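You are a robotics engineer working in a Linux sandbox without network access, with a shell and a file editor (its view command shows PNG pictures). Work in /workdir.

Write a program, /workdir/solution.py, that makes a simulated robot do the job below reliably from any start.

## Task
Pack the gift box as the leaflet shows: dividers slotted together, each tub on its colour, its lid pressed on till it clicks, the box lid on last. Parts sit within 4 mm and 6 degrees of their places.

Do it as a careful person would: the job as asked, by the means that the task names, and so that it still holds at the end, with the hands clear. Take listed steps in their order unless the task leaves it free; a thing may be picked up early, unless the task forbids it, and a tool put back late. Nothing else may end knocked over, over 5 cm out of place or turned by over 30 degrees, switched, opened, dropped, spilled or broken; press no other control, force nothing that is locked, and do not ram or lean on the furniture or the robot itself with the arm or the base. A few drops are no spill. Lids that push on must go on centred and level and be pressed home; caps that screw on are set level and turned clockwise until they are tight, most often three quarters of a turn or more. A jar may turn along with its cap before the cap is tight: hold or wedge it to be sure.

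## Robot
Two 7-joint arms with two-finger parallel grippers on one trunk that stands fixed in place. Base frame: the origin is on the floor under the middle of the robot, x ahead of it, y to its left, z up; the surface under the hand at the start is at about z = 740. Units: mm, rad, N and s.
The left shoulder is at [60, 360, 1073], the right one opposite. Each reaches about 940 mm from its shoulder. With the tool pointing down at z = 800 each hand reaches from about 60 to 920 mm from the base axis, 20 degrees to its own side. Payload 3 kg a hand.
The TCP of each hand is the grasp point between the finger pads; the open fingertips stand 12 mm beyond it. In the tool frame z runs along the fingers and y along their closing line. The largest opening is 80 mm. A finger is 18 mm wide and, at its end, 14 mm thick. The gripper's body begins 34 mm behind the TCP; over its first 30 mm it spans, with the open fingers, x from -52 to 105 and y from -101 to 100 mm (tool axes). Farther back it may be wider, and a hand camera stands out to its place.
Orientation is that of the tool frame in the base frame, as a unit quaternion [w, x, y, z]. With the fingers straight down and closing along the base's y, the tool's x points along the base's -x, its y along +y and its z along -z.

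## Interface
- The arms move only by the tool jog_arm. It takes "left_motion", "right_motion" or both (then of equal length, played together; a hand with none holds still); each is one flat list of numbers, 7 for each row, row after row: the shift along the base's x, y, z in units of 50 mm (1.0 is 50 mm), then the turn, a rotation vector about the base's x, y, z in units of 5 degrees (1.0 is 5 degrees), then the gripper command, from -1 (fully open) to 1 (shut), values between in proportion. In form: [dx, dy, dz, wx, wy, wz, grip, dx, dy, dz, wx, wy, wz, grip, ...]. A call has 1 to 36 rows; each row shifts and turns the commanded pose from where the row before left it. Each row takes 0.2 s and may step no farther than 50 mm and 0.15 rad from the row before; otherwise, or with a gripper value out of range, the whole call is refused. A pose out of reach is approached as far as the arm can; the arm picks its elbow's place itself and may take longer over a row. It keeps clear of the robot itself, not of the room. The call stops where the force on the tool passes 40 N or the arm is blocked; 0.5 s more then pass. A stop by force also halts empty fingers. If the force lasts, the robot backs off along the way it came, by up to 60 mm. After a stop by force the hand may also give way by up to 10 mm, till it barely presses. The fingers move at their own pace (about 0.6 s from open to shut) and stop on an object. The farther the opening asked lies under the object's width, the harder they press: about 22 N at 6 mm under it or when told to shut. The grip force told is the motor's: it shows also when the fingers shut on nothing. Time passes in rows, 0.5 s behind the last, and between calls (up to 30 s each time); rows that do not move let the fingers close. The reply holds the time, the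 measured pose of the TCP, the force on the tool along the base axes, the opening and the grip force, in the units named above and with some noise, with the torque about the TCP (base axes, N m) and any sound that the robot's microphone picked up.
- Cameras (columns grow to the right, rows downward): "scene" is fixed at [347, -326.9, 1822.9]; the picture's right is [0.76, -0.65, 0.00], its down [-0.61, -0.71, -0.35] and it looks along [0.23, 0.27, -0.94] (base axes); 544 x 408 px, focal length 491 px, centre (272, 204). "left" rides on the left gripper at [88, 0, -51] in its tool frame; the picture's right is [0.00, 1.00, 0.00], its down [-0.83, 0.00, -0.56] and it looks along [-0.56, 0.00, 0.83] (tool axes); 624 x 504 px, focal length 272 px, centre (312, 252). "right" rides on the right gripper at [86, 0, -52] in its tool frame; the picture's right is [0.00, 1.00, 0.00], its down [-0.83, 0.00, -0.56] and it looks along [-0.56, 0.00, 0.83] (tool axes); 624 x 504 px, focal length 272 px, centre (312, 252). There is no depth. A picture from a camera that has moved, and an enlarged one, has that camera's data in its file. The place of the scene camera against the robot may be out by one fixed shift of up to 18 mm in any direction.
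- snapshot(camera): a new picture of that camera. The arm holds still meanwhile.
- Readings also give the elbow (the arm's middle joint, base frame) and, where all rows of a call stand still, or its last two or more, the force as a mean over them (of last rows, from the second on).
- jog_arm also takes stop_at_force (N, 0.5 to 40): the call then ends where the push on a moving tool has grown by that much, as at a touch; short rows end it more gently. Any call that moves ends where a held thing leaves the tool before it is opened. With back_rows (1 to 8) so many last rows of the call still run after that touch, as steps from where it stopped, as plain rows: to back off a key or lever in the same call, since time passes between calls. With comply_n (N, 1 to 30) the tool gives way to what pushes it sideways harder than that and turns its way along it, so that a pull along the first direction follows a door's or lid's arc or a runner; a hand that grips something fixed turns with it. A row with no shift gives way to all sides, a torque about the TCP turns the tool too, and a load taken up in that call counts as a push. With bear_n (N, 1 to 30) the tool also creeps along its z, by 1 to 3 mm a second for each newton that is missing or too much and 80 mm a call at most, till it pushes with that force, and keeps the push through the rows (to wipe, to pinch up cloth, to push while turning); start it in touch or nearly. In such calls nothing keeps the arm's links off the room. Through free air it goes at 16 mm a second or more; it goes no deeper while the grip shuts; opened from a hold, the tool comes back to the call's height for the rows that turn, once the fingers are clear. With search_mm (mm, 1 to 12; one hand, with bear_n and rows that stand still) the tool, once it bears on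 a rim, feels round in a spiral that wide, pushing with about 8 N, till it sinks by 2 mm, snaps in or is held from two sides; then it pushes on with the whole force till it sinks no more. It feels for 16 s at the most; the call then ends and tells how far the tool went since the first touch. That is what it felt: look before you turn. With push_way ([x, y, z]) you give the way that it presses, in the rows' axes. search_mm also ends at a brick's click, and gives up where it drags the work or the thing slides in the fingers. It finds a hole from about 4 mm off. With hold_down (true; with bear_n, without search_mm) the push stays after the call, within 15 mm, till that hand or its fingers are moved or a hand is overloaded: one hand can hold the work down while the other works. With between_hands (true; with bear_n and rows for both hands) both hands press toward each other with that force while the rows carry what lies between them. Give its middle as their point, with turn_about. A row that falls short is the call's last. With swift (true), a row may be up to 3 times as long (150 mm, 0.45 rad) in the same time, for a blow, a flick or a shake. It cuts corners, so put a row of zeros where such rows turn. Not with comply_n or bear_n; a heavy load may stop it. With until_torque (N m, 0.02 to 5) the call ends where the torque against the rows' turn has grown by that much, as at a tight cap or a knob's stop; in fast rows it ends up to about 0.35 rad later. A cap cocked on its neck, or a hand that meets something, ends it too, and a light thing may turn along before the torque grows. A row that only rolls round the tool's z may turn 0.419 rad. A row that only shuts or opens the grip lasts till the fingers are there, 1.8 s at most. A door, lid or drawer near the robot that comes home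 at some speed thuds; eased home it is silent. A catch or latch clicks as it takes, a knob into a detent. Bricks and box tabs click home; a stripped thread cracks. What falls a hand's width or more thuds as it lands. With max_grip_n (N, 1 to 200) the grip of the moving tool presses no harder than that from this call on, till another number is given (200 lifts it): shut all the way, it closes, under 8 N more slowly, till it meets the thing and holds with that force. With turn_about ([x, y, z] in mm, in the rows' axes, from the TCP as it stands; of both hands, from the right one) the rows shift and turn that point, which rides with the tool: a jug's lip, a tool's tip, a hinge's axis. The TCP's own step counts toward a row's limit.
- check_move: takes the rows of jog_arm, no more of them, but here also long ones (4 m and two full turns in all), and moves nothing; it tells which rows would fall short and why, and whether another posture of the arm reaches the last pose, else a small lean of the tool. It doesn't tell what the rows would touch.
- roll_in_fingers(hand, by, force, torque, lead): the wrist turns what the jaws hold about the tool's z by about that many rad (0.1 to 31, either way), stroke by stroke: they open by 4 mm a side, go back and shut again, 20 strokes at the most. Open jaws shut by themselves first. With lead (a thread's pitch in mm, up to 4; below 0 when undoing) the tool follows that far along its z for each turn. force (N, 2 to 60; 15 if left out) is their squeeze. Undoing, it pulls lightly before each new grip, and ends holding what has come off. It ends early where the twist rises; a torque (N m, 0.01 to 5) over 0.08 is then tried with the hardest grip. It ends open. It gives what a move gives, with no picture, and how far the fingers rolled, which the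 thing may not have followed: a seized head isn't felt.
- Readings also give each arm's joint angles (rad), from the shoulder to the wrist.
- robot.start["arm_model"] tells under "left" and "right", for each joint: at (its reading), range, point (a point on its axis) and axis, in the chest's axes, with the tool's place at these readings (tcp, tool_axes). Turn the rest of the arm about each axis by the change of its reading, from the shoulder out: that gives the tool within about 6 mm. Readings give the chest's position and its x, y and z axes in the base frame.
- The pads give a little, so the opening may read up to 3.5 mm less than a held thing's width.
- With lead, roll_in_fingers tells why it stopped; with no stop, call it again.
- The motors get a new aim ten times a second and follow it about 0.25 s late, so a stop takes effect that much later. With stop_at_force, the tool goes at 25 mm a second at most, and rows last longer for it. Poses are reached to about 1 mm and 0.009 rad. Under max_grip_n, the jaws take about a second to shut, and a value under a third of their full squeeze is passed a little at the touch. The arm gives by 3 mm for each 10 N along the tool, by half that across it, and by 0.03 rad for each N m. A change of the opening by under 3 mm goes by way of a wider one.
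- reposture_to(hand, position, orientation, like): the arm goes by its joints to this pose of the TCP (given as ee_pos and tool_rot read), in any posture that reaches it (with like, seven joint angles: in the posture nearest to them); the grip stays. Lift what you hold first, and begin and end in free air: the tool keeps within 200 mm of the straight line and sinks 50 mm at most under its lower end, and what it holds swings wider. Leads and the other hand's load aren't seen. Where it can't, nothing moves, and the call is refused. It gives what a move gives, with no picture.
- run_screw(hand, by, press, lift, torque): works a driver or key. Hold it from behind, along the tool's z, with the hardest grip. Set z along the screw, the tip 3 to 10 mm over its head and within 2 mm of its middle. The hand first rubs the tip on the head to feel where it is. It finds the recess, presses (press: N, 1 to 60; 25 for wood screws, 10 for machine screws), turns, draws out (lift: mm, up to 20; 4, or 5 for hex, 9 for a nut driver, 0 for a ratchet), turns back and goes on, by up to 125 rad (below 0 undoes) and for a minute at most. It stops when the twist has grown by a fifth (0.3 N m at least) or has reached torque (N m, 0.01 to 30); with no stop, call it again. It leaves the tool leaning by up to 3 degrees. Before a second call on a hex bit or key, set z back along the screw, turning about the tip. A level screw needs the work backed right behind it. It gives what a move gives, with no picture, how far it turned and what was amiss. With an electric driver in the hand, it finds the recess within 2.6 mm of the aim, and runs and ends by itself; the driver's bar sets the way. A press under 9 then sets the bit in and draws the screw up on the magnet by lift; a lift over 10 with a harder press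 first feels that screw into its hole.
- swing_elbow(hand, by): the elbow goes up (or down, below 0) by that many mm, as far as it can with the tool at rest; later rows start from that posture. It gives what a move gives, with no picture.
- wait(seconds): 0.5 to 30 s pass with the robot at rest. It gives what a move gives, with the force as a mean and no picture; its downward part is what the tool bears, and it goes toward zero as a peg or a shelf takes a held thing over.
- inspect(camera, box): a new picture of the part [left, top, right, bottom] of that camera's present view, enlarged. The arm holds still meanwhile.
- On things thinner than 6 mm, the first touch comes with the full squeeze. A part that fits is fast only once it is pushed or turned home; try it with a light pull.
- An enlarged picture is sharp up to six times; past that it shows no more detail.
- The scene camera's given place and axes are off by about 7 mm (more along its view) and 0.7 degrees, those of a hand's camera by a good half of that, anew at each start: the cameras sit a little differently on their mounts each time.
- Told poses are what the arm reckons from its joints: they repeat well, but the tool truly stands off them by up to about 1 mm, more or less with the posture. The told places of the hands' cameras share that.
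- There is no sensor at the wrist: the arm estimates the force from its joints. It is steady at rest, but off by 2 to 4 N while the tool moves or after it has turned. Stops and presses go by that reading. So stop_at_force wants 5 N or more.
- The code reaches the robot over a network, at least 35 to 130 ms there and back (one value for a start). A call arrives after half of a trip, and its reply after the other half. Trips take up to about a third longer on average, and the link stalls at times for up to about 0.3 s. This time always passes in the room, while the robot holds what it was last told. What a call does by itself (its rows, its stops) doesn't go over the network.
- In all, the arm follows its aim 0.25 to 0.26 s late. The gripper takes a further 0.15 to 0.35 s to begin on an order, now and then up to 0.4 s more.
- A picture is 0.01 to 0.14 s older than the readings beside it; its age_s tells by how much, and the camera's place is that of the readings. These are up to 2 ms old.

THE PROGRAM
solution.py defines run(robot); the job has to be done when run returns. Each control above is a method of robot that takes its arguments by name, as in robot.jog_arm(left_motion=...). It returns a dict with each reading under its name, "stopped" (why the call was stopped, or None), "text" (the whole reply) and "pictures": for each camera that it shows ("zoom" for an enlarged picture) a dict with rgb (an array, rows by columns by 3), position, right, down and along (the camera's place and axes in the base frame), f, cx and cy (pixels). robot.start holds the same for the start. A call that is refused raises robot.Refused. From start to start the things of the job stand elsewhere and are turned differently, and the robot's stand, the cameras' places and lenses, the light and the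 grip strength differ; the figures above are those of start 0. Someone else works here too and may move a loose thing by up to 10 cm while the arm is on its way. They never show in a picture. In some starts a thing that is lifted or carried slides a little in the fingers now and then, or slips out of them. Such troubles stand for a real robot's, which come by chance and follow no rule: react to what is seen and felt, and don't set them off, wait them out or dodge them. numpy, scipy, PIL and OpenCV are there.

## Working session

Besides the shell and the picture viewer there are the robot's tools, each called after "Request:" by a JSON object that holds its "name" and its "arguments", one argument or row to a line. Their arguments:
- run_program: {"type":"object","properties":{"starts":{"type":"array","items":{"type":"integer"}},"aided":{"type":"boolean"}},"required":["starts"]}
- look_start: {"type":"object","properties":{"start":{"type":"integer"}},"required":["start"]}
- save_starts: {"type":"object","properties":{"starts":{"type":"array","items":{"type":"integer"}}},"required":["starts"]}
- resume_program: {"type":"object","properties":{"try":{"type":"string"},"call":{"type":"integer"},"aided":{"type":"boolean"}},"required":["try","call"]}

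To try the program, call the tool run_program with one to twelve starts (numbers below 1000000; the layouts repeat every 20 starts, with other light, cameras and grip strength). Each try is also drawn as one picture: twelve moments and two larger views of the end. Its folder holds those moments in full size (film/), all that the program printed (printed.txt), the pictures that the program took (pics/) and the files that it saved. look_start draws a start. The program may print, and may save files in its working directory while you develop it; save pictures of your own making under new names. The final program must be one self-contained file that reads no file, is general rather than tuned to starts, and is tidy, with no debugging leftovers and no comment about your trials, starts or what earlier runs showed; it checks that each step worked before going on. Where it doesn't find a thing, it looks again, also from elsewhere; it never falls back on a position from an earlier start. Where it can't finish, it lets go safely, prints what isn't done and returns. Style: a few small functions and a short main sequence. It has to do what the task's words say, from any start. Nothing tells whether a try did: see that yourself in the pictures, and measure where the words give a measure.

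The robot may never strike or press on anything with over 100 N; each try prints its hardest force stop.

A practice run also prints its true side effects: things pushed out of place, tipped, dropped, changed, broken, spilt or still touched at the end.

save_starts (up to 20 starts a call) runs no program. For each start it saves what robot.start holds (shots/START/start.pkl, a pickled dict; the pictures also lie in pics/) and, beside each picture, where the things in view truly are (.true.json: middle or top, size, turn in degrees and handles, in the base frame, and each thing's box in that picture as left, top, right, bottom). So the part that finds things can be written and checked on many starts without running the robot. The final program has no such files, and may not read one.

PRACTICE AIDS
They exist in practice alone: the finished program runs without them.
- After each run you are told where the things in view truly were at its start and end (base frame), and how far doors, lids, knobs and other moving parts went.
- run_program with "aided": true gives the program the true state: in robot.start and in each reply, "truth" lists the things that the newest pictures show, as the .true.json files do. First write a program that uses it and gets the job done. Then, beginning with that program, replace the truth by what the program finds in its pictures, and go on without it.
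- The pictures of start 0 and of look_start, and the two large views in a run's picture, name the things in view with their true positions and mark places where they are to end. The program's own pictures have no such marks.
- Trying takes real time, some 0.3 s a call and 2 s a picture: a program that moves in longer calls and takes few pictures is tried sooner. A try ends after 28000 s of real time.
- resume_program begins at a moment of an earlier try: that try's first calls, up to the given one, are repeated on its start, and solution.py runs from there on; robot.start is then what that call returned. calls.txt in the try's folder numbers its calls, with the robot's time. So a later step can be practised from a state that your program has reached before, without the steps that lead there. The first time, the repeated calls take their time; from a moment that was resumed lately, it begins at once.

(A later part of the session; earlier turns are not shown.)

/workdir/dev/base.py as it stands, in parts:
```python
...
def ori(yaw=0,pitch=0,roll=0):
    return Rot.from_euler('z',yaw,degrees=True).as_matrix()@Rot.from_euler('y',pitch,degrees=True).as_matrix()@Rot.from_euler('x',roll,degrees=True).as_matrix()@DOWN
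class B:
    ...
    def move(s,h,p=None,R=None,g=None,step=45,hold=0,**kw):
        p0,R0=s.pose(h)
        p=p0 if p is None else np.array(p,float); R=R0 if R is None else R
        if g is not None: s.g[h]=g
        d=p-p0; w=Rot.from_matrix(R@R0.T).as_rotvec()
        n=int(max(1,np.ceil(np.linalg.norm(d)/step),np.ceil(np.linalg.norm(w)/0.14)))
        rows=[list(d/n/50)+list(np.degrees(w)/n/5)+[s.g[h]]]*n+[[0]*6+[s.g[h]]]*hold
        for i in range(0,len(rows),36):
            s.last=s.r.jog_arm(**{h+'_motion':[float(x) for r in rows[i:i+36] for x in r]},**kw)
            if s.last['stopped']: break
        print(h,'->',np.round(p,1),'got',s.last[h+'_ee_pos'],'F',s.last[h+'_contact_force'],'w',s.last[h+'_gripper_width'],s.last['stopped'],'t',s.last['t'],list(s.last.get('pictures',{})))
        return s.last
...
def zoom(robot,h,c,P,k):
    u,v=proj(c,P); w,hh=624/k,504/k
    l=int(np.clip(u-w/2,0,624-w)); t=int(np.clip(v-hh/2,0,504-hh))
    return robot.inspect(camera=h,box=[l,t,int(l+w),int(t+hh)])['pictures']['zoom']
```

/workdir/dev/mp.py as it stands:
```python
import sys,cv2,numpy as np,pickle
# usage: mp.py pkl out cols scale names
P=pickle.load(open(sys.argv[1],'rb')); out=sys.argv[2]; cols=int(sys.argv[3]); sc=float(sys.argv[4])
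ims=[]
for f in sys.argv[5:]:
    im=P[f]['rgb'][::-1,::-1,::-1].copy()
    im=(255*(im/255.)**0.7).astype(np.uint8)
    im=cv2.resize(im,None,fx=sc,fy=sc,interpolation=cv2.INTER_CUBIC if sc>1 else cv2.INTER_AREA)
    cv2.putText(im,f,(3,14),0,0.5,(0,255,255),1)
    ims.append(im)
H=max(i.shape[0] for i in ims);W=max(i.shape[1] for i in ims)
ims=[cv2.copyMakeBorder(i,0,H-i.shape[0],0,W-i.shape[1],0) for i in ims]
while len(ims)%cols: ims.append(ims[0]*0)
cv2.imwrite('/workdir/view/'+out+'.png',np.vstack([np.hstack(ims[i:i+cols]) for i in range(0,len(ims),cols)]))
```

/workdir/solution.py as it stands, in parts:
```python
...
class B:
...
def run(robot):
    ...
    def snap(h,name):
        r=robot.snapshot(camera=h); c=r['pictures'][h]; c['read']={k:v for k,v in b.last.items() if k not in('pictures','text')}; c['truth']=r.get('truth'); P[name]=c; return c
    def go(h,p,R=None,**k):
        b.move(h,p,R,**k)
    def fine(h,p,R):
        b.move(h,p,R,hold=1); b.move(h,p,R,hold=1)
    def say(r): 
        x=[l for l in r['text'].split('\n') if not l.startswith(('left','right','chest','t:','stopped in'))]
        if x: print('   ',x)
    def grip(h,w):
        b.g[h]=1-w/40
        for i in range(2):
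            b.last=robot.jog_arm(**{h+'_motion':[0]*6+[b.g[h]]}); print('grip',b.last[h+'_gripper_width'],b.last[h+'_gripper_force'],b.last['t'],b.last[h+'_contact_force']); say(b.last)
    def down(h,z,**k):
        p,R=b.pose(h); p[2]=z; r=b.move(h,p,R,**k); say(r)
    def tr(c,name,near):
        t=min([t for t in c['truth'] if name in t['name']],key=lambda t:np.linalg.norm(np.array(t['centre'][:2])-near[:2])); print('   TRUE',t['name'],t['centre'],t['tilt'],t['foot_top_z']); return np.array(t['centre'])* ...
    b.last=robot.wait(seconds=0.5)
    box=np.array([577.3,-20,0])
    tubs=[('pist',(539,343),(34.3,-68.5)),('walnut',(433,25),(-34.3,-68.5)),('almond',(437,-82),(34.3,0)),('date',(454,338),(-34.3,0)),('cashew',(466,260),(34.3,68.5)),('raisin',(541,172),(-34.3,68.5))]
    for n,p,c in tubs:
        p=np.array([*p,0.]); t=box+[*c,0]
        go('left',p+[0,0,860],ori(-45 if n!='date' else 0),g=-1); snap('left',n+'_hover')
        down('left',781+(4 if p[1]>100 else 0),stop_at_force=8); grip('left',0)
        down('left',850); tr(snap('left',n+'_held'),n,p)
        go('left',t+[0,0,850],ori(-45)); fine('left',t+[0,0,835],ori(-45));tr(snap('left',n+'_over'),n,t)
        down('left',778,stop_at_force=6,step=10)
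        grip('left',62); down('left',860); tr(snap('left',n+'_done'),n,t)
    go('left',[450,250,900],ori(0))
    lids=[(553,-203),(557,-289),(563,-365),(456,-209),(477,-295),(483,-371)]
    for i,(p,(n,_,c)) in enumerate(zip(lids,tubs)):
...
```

View /workdir/view/a.png

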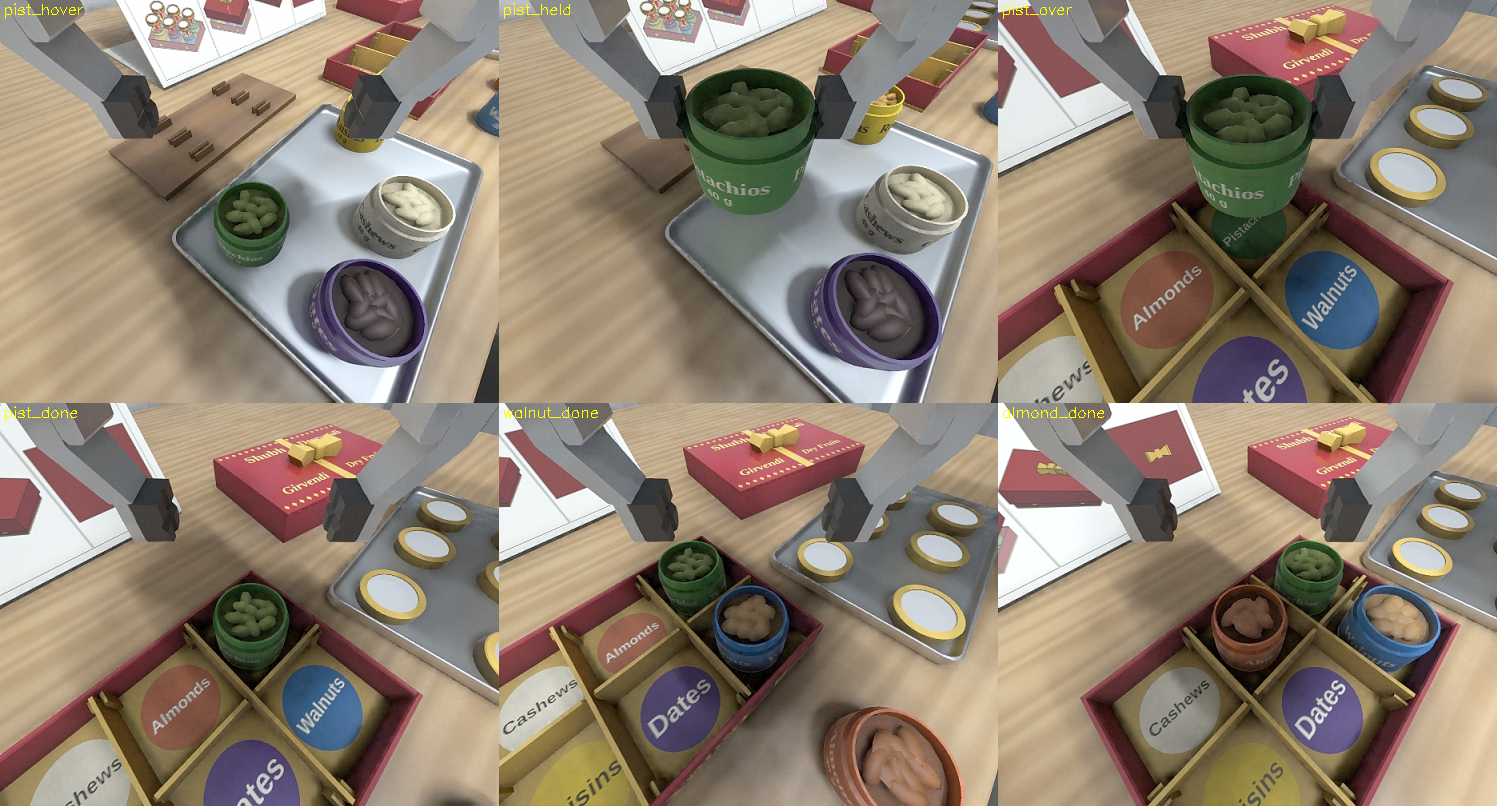

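```bash
cd /workdir; grep -n " 159.[6-9] s" runs/007_start0/calls.txt; python3 - <<'E'
s=open('solution.py').read()
s=s.replace("for n,p,c in tubs:\n","for n,p,c in tubs[3:]:\n").replace("ori(-45 if n!='date' else 0)","ori(-80 if n=='date' else -45)").replace("781+(4","779.5+(4")
s=s.replace("if x: print","x=[l for l in x if 'stops so far' not in l]\n        if x: print")
open('solution.py','w').write(s)
E
sed -i "s/s.last\['stopped'\],'t',s.last\['t'\],list(s.last.get('pictures',{})))/(s.last['stopped'] or '')[28:70])/" solution.py dev/base.py
```

```text
114:114 159.6 s jog_arm
115:115 159.7 s snapshot
```

Request:
{"name": "resume_program", "arguments": {
  "try": "007_start0",
  "call": 115,
  "aided": true
}}

```text
start 0: the program ran to its end; ended at 380 s after 176 calls; force stops 0; side effects: none; picture: runs/008_start0/film.png
truly, at the start (base frame, mm): gift box middle [578.0, -20.0, 755.0], turned -90.0 degrees; long divider middle [714.0, 265.0, 761.0], turned -84.0 degrees; short divider middle [680.0, 262.0, 761.0], turned -84.0 degrees; short divider middle [646.0, 259.0, 761.0], turned -84.0 degrees; cashew tub middle [466.0, 260.0, 765.0], turned -85.0 degrees; almond tub middle [437.0, -82.0, 761.0], turned 24.0 degrees; pistachio tub middle [539.0, 343.0, 765.0], turned -45.0 degrees; raisin tub middle [541.0, 172.0, 765.0], turned -76.0 degrees; date tub middle [454.0, 338.0, 765.0], turned -99.0 degrees; walnut tub middle [433.0, 25.0, 761.0], turned 58.0 degrees; gift box lid middle [728.0, -320.0, 767.0], turned -100.0 degrees; tub lid middle [553.0, -203.0, 750.0], turned 68.0 degrees; tub lid middle [557.0, -289.0, 750.0], turned 95.0 degrees; tub lid middle [563.0, -365.0, 750.0], turned 95.0 degrees; tub lid middle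 [477.0, -295.0, 750.0], turned 95.0 degrees; tub lid middle [483.0, -371.0, 750.0], turned 95.0 degrees
truly, at the end (base frame, mm): gift box middle [578.0, -20.0, 755.0], turned -90.0 degrees; long divider middle [578.0, -19.0, 757.0], turned -90.0 degrees; short divider middle [579.0, -54.0, 757.0], turned 0.0 degrees; short divider middle [577.0, 15.0, 757.0], turned 0.0 degrees; cashew tub middle [613.0, 50.0, 765.0], turned -85.0 degrees; almond tub middle [615.0, -18.0, 765.0], turned 25.0 degrees; pistachio tub middle [611.0, -86.0, 765.0], turned -45.0 degrees; raisin tub middle [546.0, 50.0, 765.0], turned -76.0 degrees; date tub middle [545.0, -19.0, 765.0], turned -64.0 degrees; walnut tub middle [545.0, -88.0, 765.0], turned 59.0 degrees; gift box lid middle [728.0, -320.0, 767.0], turned -100.0 degrees; tub lid middle [612.0, -86.0, 785.0], turned 105.0 degrees; tub lid middle [545.0, -88.0, 784.0], turned 140.0 degrees; tub lid middle [615.0, -18.0, 784.0], turned 142.0 degrees; tub lid middle [458.0, -245.0, 750.0], turned -106.0 degrees; tub lid middle [483.0, -293.0, 750.0], turned 111.0 degrees
.2] F [-3.1, 0.1, -2.1] w 64.3 
   TRUE tub lid [545.0, -89.0, 784.0] 0 [778.0, 789.0]
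right -> [ 477. -295.  820.] got [477.3, -295.2, 820.1] F [0.9, 1.5, 0.8] w 70.0 
right -> [ 477.3 -295.2  758. ] got [477.5, -294.7, 767.3] F [-1.3, 0.8, 0.0] w 70.0 ): the force on the tool changed by as muc
grip 0.0 15.0 339.5 [-2.3, -1.8, 0.8]
grip 0.0 14.5 340.4 [-2.1, -1.8, 0.7]
right -> [ 476.9 -295.4  830. ] got [476.4, -295.4, 829.2] F [-1.7, 0.2, 0.3] w 0.0 
   TRUE tub lid [483.0, -293.0, 750.0] 0 [744.0, 755.0]
right -> [611.6  48.5 850. ] got [612.9, 47.8, 850.3] F [-2.5, -4.9, -0.5] w 0.0 
   TRUE cashew tub [611.0, 49.0, 765.0] 0 [744.0, 786.0]
right -> [611.  49. 815.] got [610.6, 49.5, 815.3] F [-1.5, -2.9, 0.5] w 0.0 
right -> [611.  49. 815.] got [610.9, 49.4, 815.1] F [-1.0, -2.8, -0.1] w 0.0 
   TRUE tub lid [614.0, -18.0, 784.0] 0 [778.0, 789.0]
right -> [610.9  49.4 780. ] got [610.9, 49.4, 797.5] F [-1.3, 1.1, 1.3] w 0.0 ): the force on the tool changed by as muc
   TRUE tub lid [614.0, -18.0, 784.0] 0 [778.0, 789.0]
[612.3, 50.6, 797.7] [-6.4, -5.6, 24.5]
grip 63.9 0.0 354.3 [-1.3, 0.0, -0.7]
grip 63.9 0.1 355.3 [-1.1, -0.2, -0.5]
right -> [612.4  50.6 850. ] got [610.8, 49.4, 836.4] F [-0.3, -1.8, 0.2] w 63.9 
   TRUE tub lid [614.0, -18.0, 784.0] 0 [778.0, 789.0]
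right -> [ 483. -371.  820.] got [482.5, -370.6, 820.4] F [-0.6, 0.1, -0.2] w 70.0 
right -> [ 482.5 -370.6  758. ] got [482.7, -370.8, 764.9] F [-0.8, 3.1, 2.0] w 70.0 ): the force on the tool changed by as muc
grip 52.4 22.4 364.6 [0.4, 2.0, 1.0]
grip 52.4 22.2 365.5 [0.6, 2.2, 1.2]
right -> [ 482.7 -370.9  830. ] got [483.2, -370.8, 829.9] F [1.9, 1.3, 1.8] w 52.4 
   TRUE tub lid [483.0, -293.0, 750.0] 0 [744.0, 755.0]
right -> [543.   48.5 850. ] got [543.0, 48.5, 850.9] F [0.9, 0.5, 0.6] w 52.4 
   TRUE raisin tub [544.0, 49.0, 765.0] 0 [744.0, 786.0]
right -> [544.  49. 815.] got [543.6, 49.1, 813.7] F [-0.7, 0.8, 1.7] w 52.4 
right -> [544.  49. 815.] got [544.4, 48.6, 815.2] F [-0.3, 1.6, 1.4] w 52.4 
   TRUE tub lid [614.0, -18.0, 784.0] 0 [778.0, 789.0]
right -> [544.4  48.6 780. ] got [544.6, 49.1, 802.5] F [-0.8, 0.7, 0.4] w 52.7 ): the force on the tool changed by as muc
   TRUE tub lid [614.0, -18.0, 784.0] 0 [778.0, 789.0]
[546.2, 50.5, 801.5] [-3.1, -4.4, 26.0]
grip 63.9 0.0 378.1 [1.2, -1.8, 0.4]
grip 63.9 0.0 379.0 [1.2, -1.9, 0.4]
right -> [546.3  50.5 850. ] got [543.9, 48.7, 836.0] F [0.1, -1.3, -0.6] w 63.9 
   TRUE tub lid [615.0, -18.0, 784.0] 0 [778.0, 789.0]
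```

```bash
cd /workdir; grep -v "^left ->.*850\|835" runs/008_start0/printed.txt | cut -c1-170 | sed -n '15,200p' | grep -v "815.\]\|850.\]"
```

```text
grip 51.0 21.2 191.0 [-0.2, 0.2, -0.5]
   TRUE cashew tub [466.0, 260.0, 831.0] 0 [810.0, 852.0]
   TRUE cashew tub [612.0, 48.0, 816.0] 0 [795.0, 838.0]
left -> [611.2  47.6 778. ] got [611.6, 47.7, 783.4] F [-0.1, 0.1, 0.4] w 51.0 : the force on the tool changed by as much
grip 61.9 0.0 202.2 [-1.6, 0.5, -1.1]
grip 61.9 0.1 203.1 [-1.6, 0.5, -1.3]
left -> [610.7  48.1 860. ] got [611.3, 48.5, 859.4] F [-0.1, 0.1, -0.7] w 61.9 
   TRUE cashew tub [611.0, 48.0, 765.0] 0 [744.0, 786.0]
left -> [541. 172. 860.] got [540.9, 172.2, 860.4] F [-0.3, 0.1, -0.7] w 79.9 
left -> [540.9 172.2 783.5] got [540.8, 171.8, 784.0] F [-0.2, -1.0, -0.5] w 79.9 
grip 50.7 21.5 211.8 [0.2, -1.1, 0.0]
grip 50.7 22.3 212.6 [0.1, -1.3, -0.1]
   TRUE raisin tub [541.0, 172.0, 830.0] 0 [809.0, 851.0]
   TRUE raisin tub [543.0, 49.0, 816.0] 0 [795.0, 837.0]
left -> [543.5  49.1 778. ] got [543.5, 48.7, 784.1] F [-1.6, 0.4, 0.4] w 50.7 : the force on the tool changed by as much
grip 61.5 0.0 221.9 [-1.1, 0.5, -0.6]
grip 61.5 0.0 222.8 [-0.9, 0.7, -0.8]
left -> [543.5  48.6 860. ] got [543.2, 48.8, 859.4] F [-0.7, 1.4, -1.0] w 61.5 
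   TRUE raisin tub [543.0, 48.0, 765.0] 0 [744.0, 786.0]
left -> [450. 250. 900.] got [450.3, 249.5, 900.6] F [0.0, -0.4, -0.9] w 61.5 
right -> [ 553. -203.  820.] got [553.3, -203.0, 819.6] F [-1.4, -0.1, 0.8] w 70.0 
right -> [ 553.3 -203.   758. ] got [553.2, -202.3, 764.7] F [3.4, -1.4, -0.7] w 70.0 ): the force on the tool changed by as muc
grip 52.4 21.9 232.3 [3.7, -0.4, 1.4]
grip 52.4 21.6 233.2 [3.7, -0.4, 1.7]
right -> [ 552.8 -203.1  830. ] got [553.1, -203.3, 829.8] F [0.3, -1.2, 0.6] w 52.4 
   TRUE tub lid [554.0, -203.0, 815.0] 0 [809.0, 821.0]
right -> [611.6 -88.5 850. ] got [612.3, -88.5, 851.2] F [1.0, -0.4, -0.4] w 0.0 ): the held thing left the tool; the comma
   TRUE pistachio tub [612.0, -89.0, 765.0] 0 [744.0, 786.0]
   TRUE tub lid [612.0, -89.0, 785.0] 0 [779.0, 791.0]
right -> [611.9 -89.1 780. ] got [612.2, -89.4, 802.3] F [0.6, -1.6, 0.1] w 0.0 ): the force on the tool changed by as muc
    ['heard: snap']
   TRUE tub lid [612.0, -89.0, 785.0] 0 [779.0, 791.0]
right -> [612.2 -89.4 780. ] got [612.9, -89.3, 802.3] F [-0.3, -0.6, 4.3] w 0.0 ): the force on the tool changed by as muc
grip 64.3 0.0 245.0 [-1.3, 0.4, -0.7]
grip 64.3 0.2 245.9 [-1.5, 0.4, -0.9]
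right -> [611.8 -89.1 850. ] got [611.7, -89.8, 849.6] F [-1.0, 0.6, -0.2] w 64.3 
   TRUE tub lid [611.0, -87.0, 785.0] 0 [779.0, 791.0]
right -> [ 557. -289.  820.] got [557.9, -287.6, 820.7] F [1.4, 2.5, -0.4] w 70.0 
right -> [ 557.9 -287.6  758. ] got [557.6, -287.3, 757.6] F [-0.5, -0.7, 1.3] w 70.0 
grip 53.0 21.7 255.0 [-0.6, -1.0, 1.9]
grip 53.0 22.0 255.9 [-0.4, -0.9, 1.8]
right -> [ 557.4 -287.2  830. ] got [557.2, -287.8, 830.0] F [-0.3, -1.4, 0.6] w 53.0 
   TRUE tub lid [557.0, -288.0, 823.0] 0 [817.0, 829.0]
right -> [543.  -88.5 850. ] got [543.1, -88.1, 850.0] F [-3.1, -2.1, 1.5] w 53.0 
   TRUE walnut tub [544.0, -88.0, 765.0] 0 [744.0, 786.0]
   TRUE tub lid [543.0, -89.0, 808.0] 0 [802.0, 813.0]
right -> [543.4 -88.8 780. ] got [544.1, -88.4, 792.5] F [-0.5, -0.9, 0.9] w 53.0 ): the force on the tool changed by as muc
   TRUE tub lid [544.0, -89.0, 785.0] 0 [779.0, 791.0]
right -> [544.1 -88.4 780. ] got [544.9, -88.3, 788.9] F [-3.4, -1.8, 20.3] w 53.0 
    ['heard: snap']
grip 64.3 0.1 268.7 [0.8, -1.1, -0.5]
grip 64.3 0.1 269.5 [0.7, -1.5, -0.4]
right -> [545.  -88.3 850. ] got [543.6, -88.6, 839.9] F [1.4, -0.6, 1.3] w 64.3 
   TRUE tub lid [545.0, -89.0, 784.0] 0 [778.0, 789.0]
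right -> [ 563. -365.  820.] got [563.2, -365.5, 820.2] F [0.0, 0.8, 1.0] w 70.0 
right -> [ 563.2 -365.5  758. ] got [562.6, -365.6, 764.8] F [0.5, -1.1, 1.3] w 70.0 ): the force on the tool changed by as muc
grip 52.4 22.0 278.3 [1.0, -1.3, 0.8]
grip 52.4 21.8 279.1 [0.8, -0.9, 0.7]
right -> [ 563.3 -365.   830. ] got [563.2, -365.3, 829.3] F [2.7, -0.1, 0.5] w 52.4 
   TRUE tub lid [564.0, -365.0, 815.0] 0 [809.0, 820.0]
right -> [611.6 -20.  850. ] got [611.6, -19.4, 850.4] F [-0.3, -1.8, -1.0] w 52.4 
   TRUE almond tub [613.0, -20.0, 765.0] 0 [744.0, 786.0]
   TRUE tub lid [614.0, -19.0, 800.0] 0 [794.0, 806.0]
right -> [613.  -19.5 780. ] got [613.2, -19.7, 800.2] F [-0.2, 1.7, 1.7] w 52.4 ): the force on the tool changed by as muc
   TRUE tub lid [614.0, -19.0, 785.0] 0 [779.0, 791.0]
grip 64.3 0.1 288.3 [0.2, 0.8, -1.4]
grip 64.3 0.1 289.1 [0.5, -0.2, -2.0]
right -> [613.4 -19.9 815. ] got [613.1, -20.1, 814.7] F [0.2, 0.5, -0.7] w 64.3 
   TRUE tub lid [614.0, -19.0, 785.0] 0 [779.0, 791.0]
grip 30.3 0.0 291.4 [0.1, 0.1, -1.8]
grip 30.3 0.0 292.2 [0.4, -0.2, -2.0]
right -> [613.2 -19.9 790. ] got [614.1, -18.7, 800.7] F [-4.5, 0.0, 20.9] w 30.3 
    ['heard: snap']
grip 64.3 0.1 297.7 [-0.5, 2.5, 3.0]
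grip 64.3 0.1 298.5 [-0.6, 2.4, 2.9]
right -> [613.9 -18.5 850. ] got [612.7, -20.3, 838.5] F [-1.6, 1.4, 0.5] w 64.3 
   TRUE tub lid [614.0, -18.0, 784.0] 0 [778.0, 789.0]
right -> [ 456. -209.  820.] got [455.6, -208.8, 820.1] F [1.0, 3.4, 2.9] w 70.4 
right -> [ 455.6 -208.8  758. ] got [456.6, -208.7, 758.7] F [1.4, 0.6, -0.9] w 70.4 
grip 55.8 22.0 310.6 [0.0, 0.0, 2.6]
grip 55.8 22.4 311.4 [0.3, 0.3, 2.5]
right -> [ 456.8 -208.4  830. ] got [456.5, -208.0, 828.8] F [1.8, 2.0, -1.0] w 0.0 
   TRUE tub lid [459.0, -250.0, 750.0] 0 [744.0, 755.0]
   TRUE date tub [544.0, -20.0, 765.0] 0 [744.0, 786.0]
   TRUE tub lid [545.0, -89.0, 784.0] 0 [778.0, 789.0]
right -> [544.2 -20.6 780. ] got [543.6, -19.6, 797.7] F [0.7, 0.3, -2.3] w 0.0 ): the force on the tool changed by as muc
   TRUE tub lid [545.0, -89.0, 784.0] 0 [778.0, 789.0]
grip 64.3 0.1 320.9 [-0.5, 0.6, -2.3]
grip 64.3 0.1 321.8 [-0.3, 1.2, -2.5]
right -> [544.2 -20.2 815. ] got [544.1, -20.6, 814.5] F [0.0, 2.2, -0.1] w 64.3 
   TRUE tub lid [545.0, -89.0, 784.0] 0 [778.0, 789.0]
grip 30.3 0.1 324.1 [0.8, 1.7, 0.6]
grip 30.3 0.1 324.9 [0.7, 1.6, 0.2]
right -> [544.3 -20.2 790. ] got [544.5, -19.7, 797.7] F [-5.4, -5.0, 15.0] w 30.3 
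grip 64.3 0.0 329.9 [-1.8, -2.2, -0.5]
grip 64.3 0.1 330.8 [-2.0, -1.7, -0.7]
right -> [544.5 -19.6 850. ] got [544.4, -19.7, 842.2] F [-3.1, 0.1, -2.1] w 64.3 
   TRUE tub lid [545.0, -89.0, 784.0] 0 [778.0, 789.0]
right -> [ 477. -295.  820.] got [477.3, -295.2, 820.1] F [0.9, 1.5, 0.8] w 70.0 
right -> [ 477.3 -295.2  758. ] got [477.5, -294.7, 767.3] F [-1.3, 0.8, 0.0] w 70.0 ): the force on the tool changed by as muc
grip 0.0 15.0 339.5 [-2.3, -1.8, 0.8]
grip 0.0 14.5 340.4 [-2.1, -1.8, 0.7]
right -> [ 476.9 -295.4  830. ] got [476.4, -295.4, 829.2] F [-1.7, 0.2, 0.3] w 0.0 
   TRUE tub lid [483.0, -293.0, 750.0] 0 [744.0, 755.0]
right -> [611.6  48.5 850. ] got [612.9, 47.8, 850.3] F [-2.5, -4.9, -0.5] w 0.0 
   TRUE cashew tub [611.0, 49.0, 765.0] 0 [744.0, 786.0]
   TRUE tub lid [614.0, -18.0, 784.0] 0 [778.0, 789.0]
right -> [610.9  49.4 780. ] got [610.9, 49.4, 797.5] F [-1.3, 1.1, 1.3] w 0.0 ): the force on the tool changed by as muc
   TRUE tub lid [614.0, -18.0, 784.0] 0 [778.0, 789.0]
[612.3, 50.6, 797.7] [-6.4, -5.6, 24.5]
grip 63.9 0.0 354.3 [-1.3, 0.0, -0.7]
grip 63.9 0.1 355.3 [-1.1, -0.2, -0.5]
right -> [612.4  50.6 850. ] got [610.8, 49.4, 836.4] F [-0.3, -1.8, 0.2] w 63.9 
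   TRUE tub lid [614.0, -18.0, 784.0] 0 [778.0, 789.0]
right -> [ 483. -371.  820.] got [482.5, -370.6, 820.4] F [-0.6, 0.1, -0.2] w 70.0 
right -> [ 482.5 -370.6  758. ] got [482.7, -370.8, 764.9] F [-0.8, 3.1, 2.0] w 70.0 ): the force on the tool changed by as muc
grip 52.4 22.4 364.6 [0.4, 2.0, 1.0]
grip 52.4 22.2 365.5 [0.6, 2.2, 1.2]
right -> [ 482.7 -370.9  830. ] got [483.2, -370.8, 829.9] F [1.9, 1.3, 1.8] w 52.4 
   TRUE tub lid [483.0, -293.0, 750.0] 0 [744.0, 755.0]
right -> [543.   48.5 850. ] got [543.0, 48.5, 850.9] F [0.9, 0.5, 0.6] w 52.4 
   TRUE raisin tub [544.0, 49.0, 765.0] 0 [744.0, 786.0]
   TRUE tub lid [614.0, -18.0, 784.0] 0 [778.0, 789.0]
right -> [544.4  48.6 780. ] got [544.6, 49.1, 802.5] F [-0.8, 0.7, 0.4] w 52.7 ): the force on the tool changed by as muc
   TRUE tub lid [614.0, -18.0, 784.0] 0 [778.0, 789.0]
[546.2, 50.5, 801.5] [-3.1, -4.4, 26.0]
grip 63.9 0.0 378.1 [1.2, -1.8, 0.4]
grip 63.9 0.0 379.0 [1.2, -1.9, 0.4]
right -> [546.3  50.5 850. ] got [543.9, 48.7, 836.0] F [0.1, -1.3, -0.6] w 63.9 
   TRUE tub lid [615.0, -18.0, 784.0] 0 [778.0, 789.0]
```

```bash
cd /workdir; tail -1 runs/008_start0/calls.txt; python3 - <<'E'
s=open('solution.py').read()
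i=s.index("    tubs=[")
s=s[:i]+'''
    b.g['right']=-1
    go('right',[540,-100,900],ori(0,15)); snap('right','full')
    go('left',box+[-30,230,900],ori(-90,0)); snap('left','full_left')
    p=np.array([728,-320,0.]); t=np.array([578,-20,0.])
    go('right',p+[0,0,900],ori(80),g=0); snap('right','bl_high')
    fine('right',p+[0,0,830],ori(80)); snap('right','bl_hover')
    down('right',792,stop_at_force=8); grip('right',0); snap('right','bl_grip')
    down('right',870,step=20); tr(snap('right','bl_held'),'box lid',p)
    go('right',t+[0,0,870],ori(90),step=25); fine('right',t+[0,0,860],ori(90)); tr(snap('right','bl_over'),'box lid',t); snap('left','bl_obs')
    go('left',box+[-150,200,860],ori(-50,-15)); snap('left','bl_obs2')
    down('right',795,stop_at_force=6,step=5); tr(snap('left','bl_on'),'box lid',t)
    grip('right',40); down('right',900); tr(snap('left','bl_done'),'box lid',t); snap('right','bl_done2')
    pickle.dump(P,open('mech.pkl','wb'))
'''
open('solution.py','w').write(s)
E
```

```text
291 380.2 s snapshot
```

Request:
{"name": "resume_program", "arguments": {
  "try": "008_start0",
  "call": 291,
  "aided": true
}}

```text
start 0: the program ran to its end; ended at 410 s after 30 calls; force stops 1, the hardest at 40 N; side effects: none; picture: runs/009_start0/film.png
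truly, at the start (base frame, mm): gift box middle [578.0, -20.0, 755.0], turned -90.0 degrees; long divider middle [714.0, 265.0, 761.0], turned -84.0 degrees; short divider middle [680.0, 262.0, 761.0], turned -84.0 degrees; short divider middle [646.0, 259.0, 761.0], turned -84.0 degrees; cashew tub middle [466.0, 260.0, 765.0], turned -85.0 degrees; almond tub middle [437.0, -82.0, 761.0], turned 24.0 degrees; pistachio tub middle [539.0, 343.0, 765.0], turned -45.0 degrees; raisin tub middle [541.0, 172.0, 765.0], turned -76.0 degrees; date tub middle [454.0, 338.0, 765.0], turned -99.0 degrees; walnut tub middle [433.0, 25.0, 761.0], turned 58.0 degrees; gift box lid middle [728.0, -320.0, 767.0], turned -100.0 degrees; tub lid middle [553.0, -203.0, 750.0], turned 68.0 degrees; tub lid middle [557.0, -289.0, 750.0], turned 95.0 degrees; tub lid middle [563.0, -365.0, 750.0], turned 95.0 degrees; tub lid middle [477.0, -295.0, 750.0], turned 95.0 degrees; tub lid middle [483.0, -371.0, 750.0], turned 95.0 degrees
truly, at the end (base frame, mm): gift box middle [579.0, -19.0, 755.0], turned -90.0 degrees; gift box lid middle [579.0, -21.0, 784.0], turned -90.0 degrees; tub lid middle [444.0, -207.0, 750.0], turned -53.0 degrees; tub lid middle [442.0, -294.0, 750.0], turned 131.0 degrees; tub lid middle [447.0, -370.0, 750.0], turned 106.0 degrees; tub tray middle [505.0, 263.0, 746.0], turned -85.0 degrees; card holder middle [679.0, 267.0, 748.0], turned -84.0 degrees; gift box leaflet middle [889.0, 61.0, 873.0], turned -88.0 degrees; lid tray middle [499.0, -293.0, 746.0], turned -90.0 degrees
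right -> [ 540. -100.  900.] got [539.0, -100.1, 900.7] F [1.7, 2.7, 1.7] w 79.9 
left -> [547.3 210.  900. ] got [547.1, 210.0, 899.6] F [-2.4, 0.3, -0.9] w 79.6 
right -> [ 728. -320.  900.] got [728.5, -318.7, 900.5] F [-0.8, -0.8, -1.0] w 40.1 
right -> [ 728. -320.  830.] got [728.7, -321.5, 830.7] F [-0.7, -2.1, -0.2] w 40.1 
right -> [ 728. -320.  830.] got [728.1, -320.1, 829.5] F [0.1, -0.8, -1.1] w 40.1 
right -> [ 728.1 -320.1  792. ] got [727.7, -319.8, 792.1] F [0.1, 0.6, 1.8] w 40.1 
grip 21.8 22.0 392.9 [1.0, 0.6, 2.1]
grip 21.8 22.5 393.7 [1.7, 2.0, 1.7]
right -> [ 727.6 -319.8  870. ] got [727.1, -320.4, 869.6] F [-1.4, 0.2, -0.6] w 21.8 
   TRUE gift box lid [728.0, -321.0, 846.0] 0 [818.0, 873.0]
right -> [578. -20. 870.] got [577.9, -18.4, 869.8] F [-2.6, -0.4, 0.3] w 21.8 
right -> [578. -20. 860.] got [578.2, -20.2, 860.7] F [1.4, 1.1, 1.0] w 21.8 
right -> [578. -20. 860.] got [578.2, -20.6, 859.8] F [-0.2, 1.1, 0.4] w 21.8 
   TRUE gift box lid [578.0, -21.0, 829.0] 0 [801.0, 857.0]
left -> [427.3 180.  860. ] got [427.5, 180.2, 859.8] F [0.4, 1.2, -1.1] w 79.6 
right -> [578.2 -20.4 795. ] got [578.1, -20.5, 815.0] F [1.4, 0.2, 2.3] w 21.8 d): the force on the tool changed by as mu
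   TRUE gift box lid [579.0, -21.0, 784.0] 0 [756.0, 812.0]
grip 39.4 0.1 408.0 [1.7, 0.3, 2.1]
grip 39.4 0.1 408.8 [1.6, 0.1, 2.2]
right -> [578.1 -20.5 900. ] got [577.9, -20.3, 899.6] F [0.5, -0.4, 0.0] w 39.4 
   TRUE gift box lid [579.0, -21.0, 784.0] 1 [755.0, 813.0]
```

```bash
cd /workdir; python3 - <<'E'
import pickle
P=pickle.load(open('runs/009_start0/mech.pkl','rb'));P.update(pickle.load(open('runs/008_start0/mech.pkl','rb')));pickle.dump(P,open('dev/mech2.pkl','wb'))
E
python3 dev/mp.py dev/mech2.pkl a 3 0.9 l1_hover l1_over full bl_hover bl_over bl_obs bl_obs2 bl_done bl_done2
```

```text
(no output)
```

View /workdir/view/a.png

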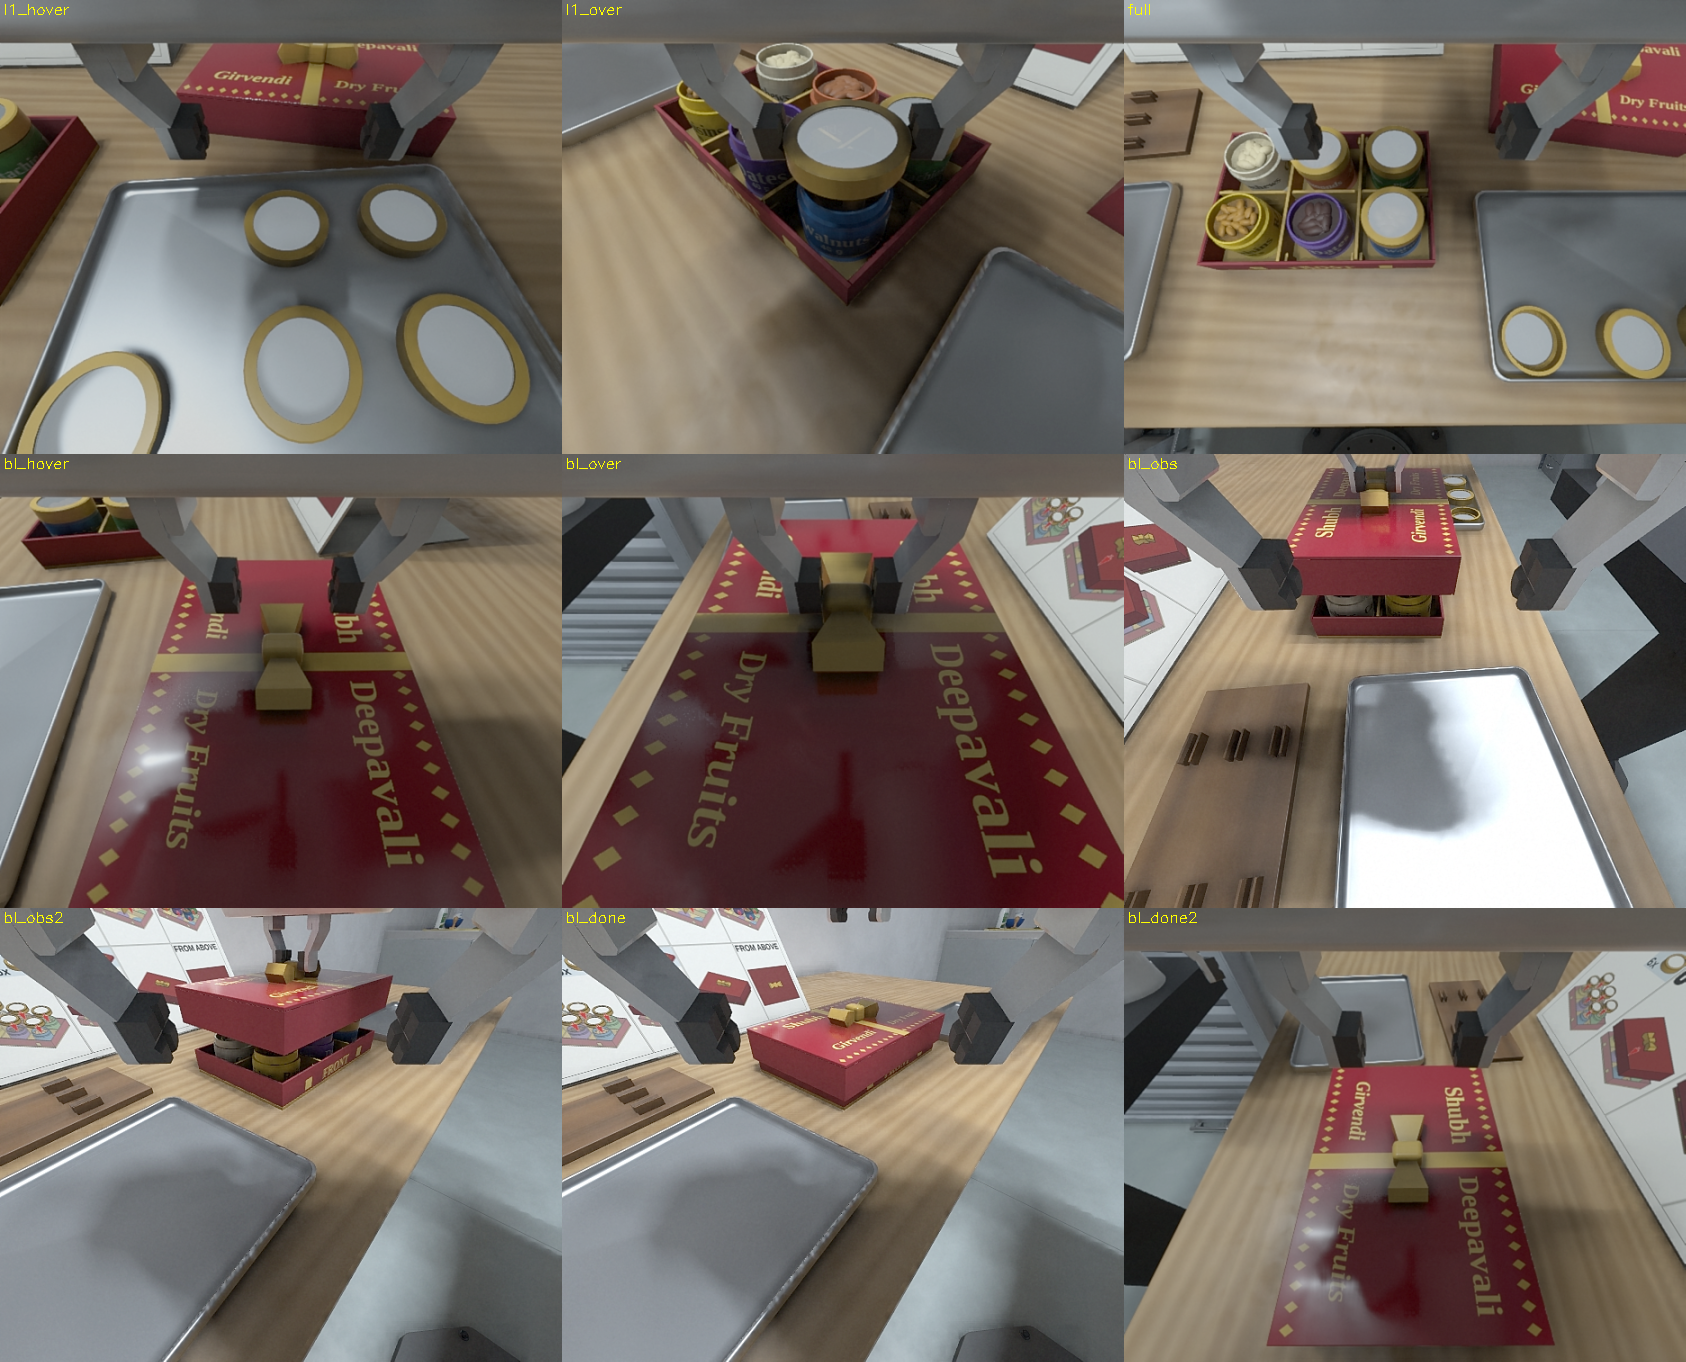

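```bash
cd /workdir; python3 - <<'E'
import pickle,json,glob
P=pickle.load(open('dev/mech2.pkl','rb'))
seen={}
for k,c in P.items():
    for t in c['truth']:
        seen[t['name']]=t
for n,t in seen.items():
    if 'tub' not in n or 'tray' in n: print(t)
for k in ['l0_done','l1_done','l2_done','l3_hover','l5_done','full']:
    print(k,[(t['centre'],t['tilt'],t['foot_top_z']) for t in P[k]['truth'] if t['name'] in('tub lid','lid tray')])
E
cat dev/base.py > solution.py; cat >> solution.py <<'E'
def run(robot):
    b=B(robot); P={}
    import builtins; builtins.print=lambda *a:None
    def snap(h,name):
        r=robot.snapshot(camera=h); c=r['pictures'][h]; c['read']={k:v for k,v in b.last.items() if k not in('pictures','text')}; c['truth']=r.get('truth'); c['hand']=h; P[name]=c; return c
    def zm(h,c,pt,k,name):
        z=zoom(robot,h,c,pt,k); z['read']=c['read']; z['truth']=c['truth']; z['hand']=h; P[name]=z
    def go(h,p,R=None,**k): b.move(h,p,R,hold=2,**k)
    T=robot.start['truth']
    def tr(n): return np.array([t for t in T if t['name']==n][0]['centre'])*[1,1,0]
    go('right',[590,-380,1060],ori(0,25)); go('left',[590,240,1060],ori(0,25))
    c=snap('right','sr'); T=T+c['truth']; c=snap('left','sl'); T=T+c['truth']
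    box=tr('gift box')
    for h,s in (('left',1),('right',-1)):
        for i,(d,yaw,pi) in enumerate([((-40,0,900),0,5),((20,20*s,900),-90*s,15),((-30,0,940),-45*s,-5)]):
            go(h,box+d,ori(yaw,pi)); c=snap(h,f'{h}box{i}')
        go(h,[500,300*s,950],ori(0,0))
    r=tr('short divider')
    go('left',r+[-70,10,880],ori(0,0)); snap('left','rack')
    go('left',r+[0,60,840],ori(-90,0),g=.5); snap('left','rack_hover')
    go('left',r+[-150,0,900],ori(-45,0),g=-1)
    for n in ('cashew','raisin','almond'):
        go('left',tr(n+' tub')+[0,0,850],ori(-45,0)); snap('left',n)
    go('left',[500,300,950],ori(0,0))
    l=tr('tub lid')
    go('right',l+[0,0,830],ori(45,0),g=-.6); snap('right','lid')
    go('right',tr('gift box lid')+[-20,0,920],ori(90,0)); snap('right','blid')
    pickle.dump(P,open('data.pkl','wb'))
E
```

```text
{'name': 'gift box', 'centre': [578.0, -20.0, 755.0], 'size': [210.0, 142.0, 30.0], 'yaw': -90.0, 'tilt': 0, 'foot_top_z': [740.0, 770.0]}
{'name': 'long divider', 'centre': [578.0, -19.0, 757.0], 'size': [202.0, 2.0, 26.0], 'yaw': -90.0, 'tilt': 0, 'foot_top_z': [744.0, 770.0]}
{'name': 'short divider', 'centre': [577.0, 15.0, 757.0], 'size': [134.0, 2.0, 26.0], 'yaw': 0.0, 'tilt': 0, 'foot_top_z': [744.0, 770.0]}
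{'name': 'gift box lid', 'centre': [728.0, -320.0, 767.0], 'size': [220.0, 152.0, 55.0], 'yaw': -100.0, 'tilt': 0, 'foot_top_z': [740.0, 795.0]}
{'name': 'tub tray', 'centre': [505.0, 263.0, 746.0], 'size': [245.0, 175.0, 13.0], 'yaw': -85.0, 'tilt': 0, 'foot_top_z': [740.0, 753.0]}
{'name': 'card holder', 'centre': [679.0, 267.0, 748.0], 'size': [220.0, 96.0, 17.0], 'yaw': -84.0, 'tilt': 0, 'foot_top_z': [740.0, 757.0]}
{'name': 'lid tray', 'centre': [499.0, -293.0, 746.0], 'size': [245.0, 175.0, 13.0], 'yaw': -90.0, 'tilt': 0, 'foot_top_z': [740.0, 753.0]}
{'name': 'gift box leaflet', 'centre': [889.0, 61.0, 873.0], 'size': [420.0, 193.0, 265.0], 'yaw': -88.0, 'tilt': 0, 'foot_top_z': [740.0, 1005.0]}
l0_done [([611.0, -87.0, 785.0], 0, [779.0, 791.0]), ([557.0, -289.0, 750.0], 0, [744.0, 755.0]), ([563.0, -365.0, 750.0], 0, [744.0, 755.0]), ([456.0, -209.0, 750.0], 0, [744.0, 755.0]), ([477.0, -296.0, 750.0], 0, [744.0, 755.0])]
l1_done [([611.0, -86.0, 785.0], 0, [779.0, 791.0]), ([545.0, -89.0, 784.0], 0, [778.0, 789.0]), ([563.0, -365.0, 750.0], 0, [744.0, 755.0]), ([456.0, -209.0, 750.0], 0, [744.0, 755.0]), ([477.0, -296.0, 750.0], 0, [744.0, 755.0])]
l2_done [([611.0, -86.0, 785.0], 0, [779.0, 791.0]), ([545.0, -89.0, 784.0], 0, [778.0, 789.0]), ([614.0, -18.0, 784.0], 0, [778.0, 789.0]), ([456.0, -209.0, 750.0], 0, [744.0, 755.0]), ([477.0, -296.0, 750.0], 0, [744.0, 755.0])]
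l3_hover [([611.0, -86.0, 785.0], 0, [779.0, 791.0]), ([545.0, -89.0, 784.0], 0, [778.0, 789.0]), ([614.0, -18.0, 784.0], 0, [778.0, 789.0]), ([456.0, -209.0, 750.0], 0, [744.0, 755.0]), ([477.0, -296.0, 750.0], 0, [744.0, 755.0])]
l5_done [([612.0, -86.0, 785.0], 0, [779.0, 791.0]), ([545.0, -88.0, 784.0], 0, [778.0, 789.0]), ([615.0, -18.0, 784.0], 0, [778.0, 789.0]), ([458.0, -245.0, 750.0], 0, [744.0, 755.0]), ([483.0, -293.0, 750.0], 0, [744.0, 755.0])]
full [([614.0, -88.0, 784.0], 0, [778.0, 789.0]), ([546.0, -87.0, 784.0], 0, [778.0, 789.0]), ([612.0, -17.0, 785.0], 0, [779.0, 791.0]), ([444.0, -207.0, 750.0], 180, [744.0, 755.0]), ([442.0, -294.0, 750.0], 0, [744.0, 755.0])]
```

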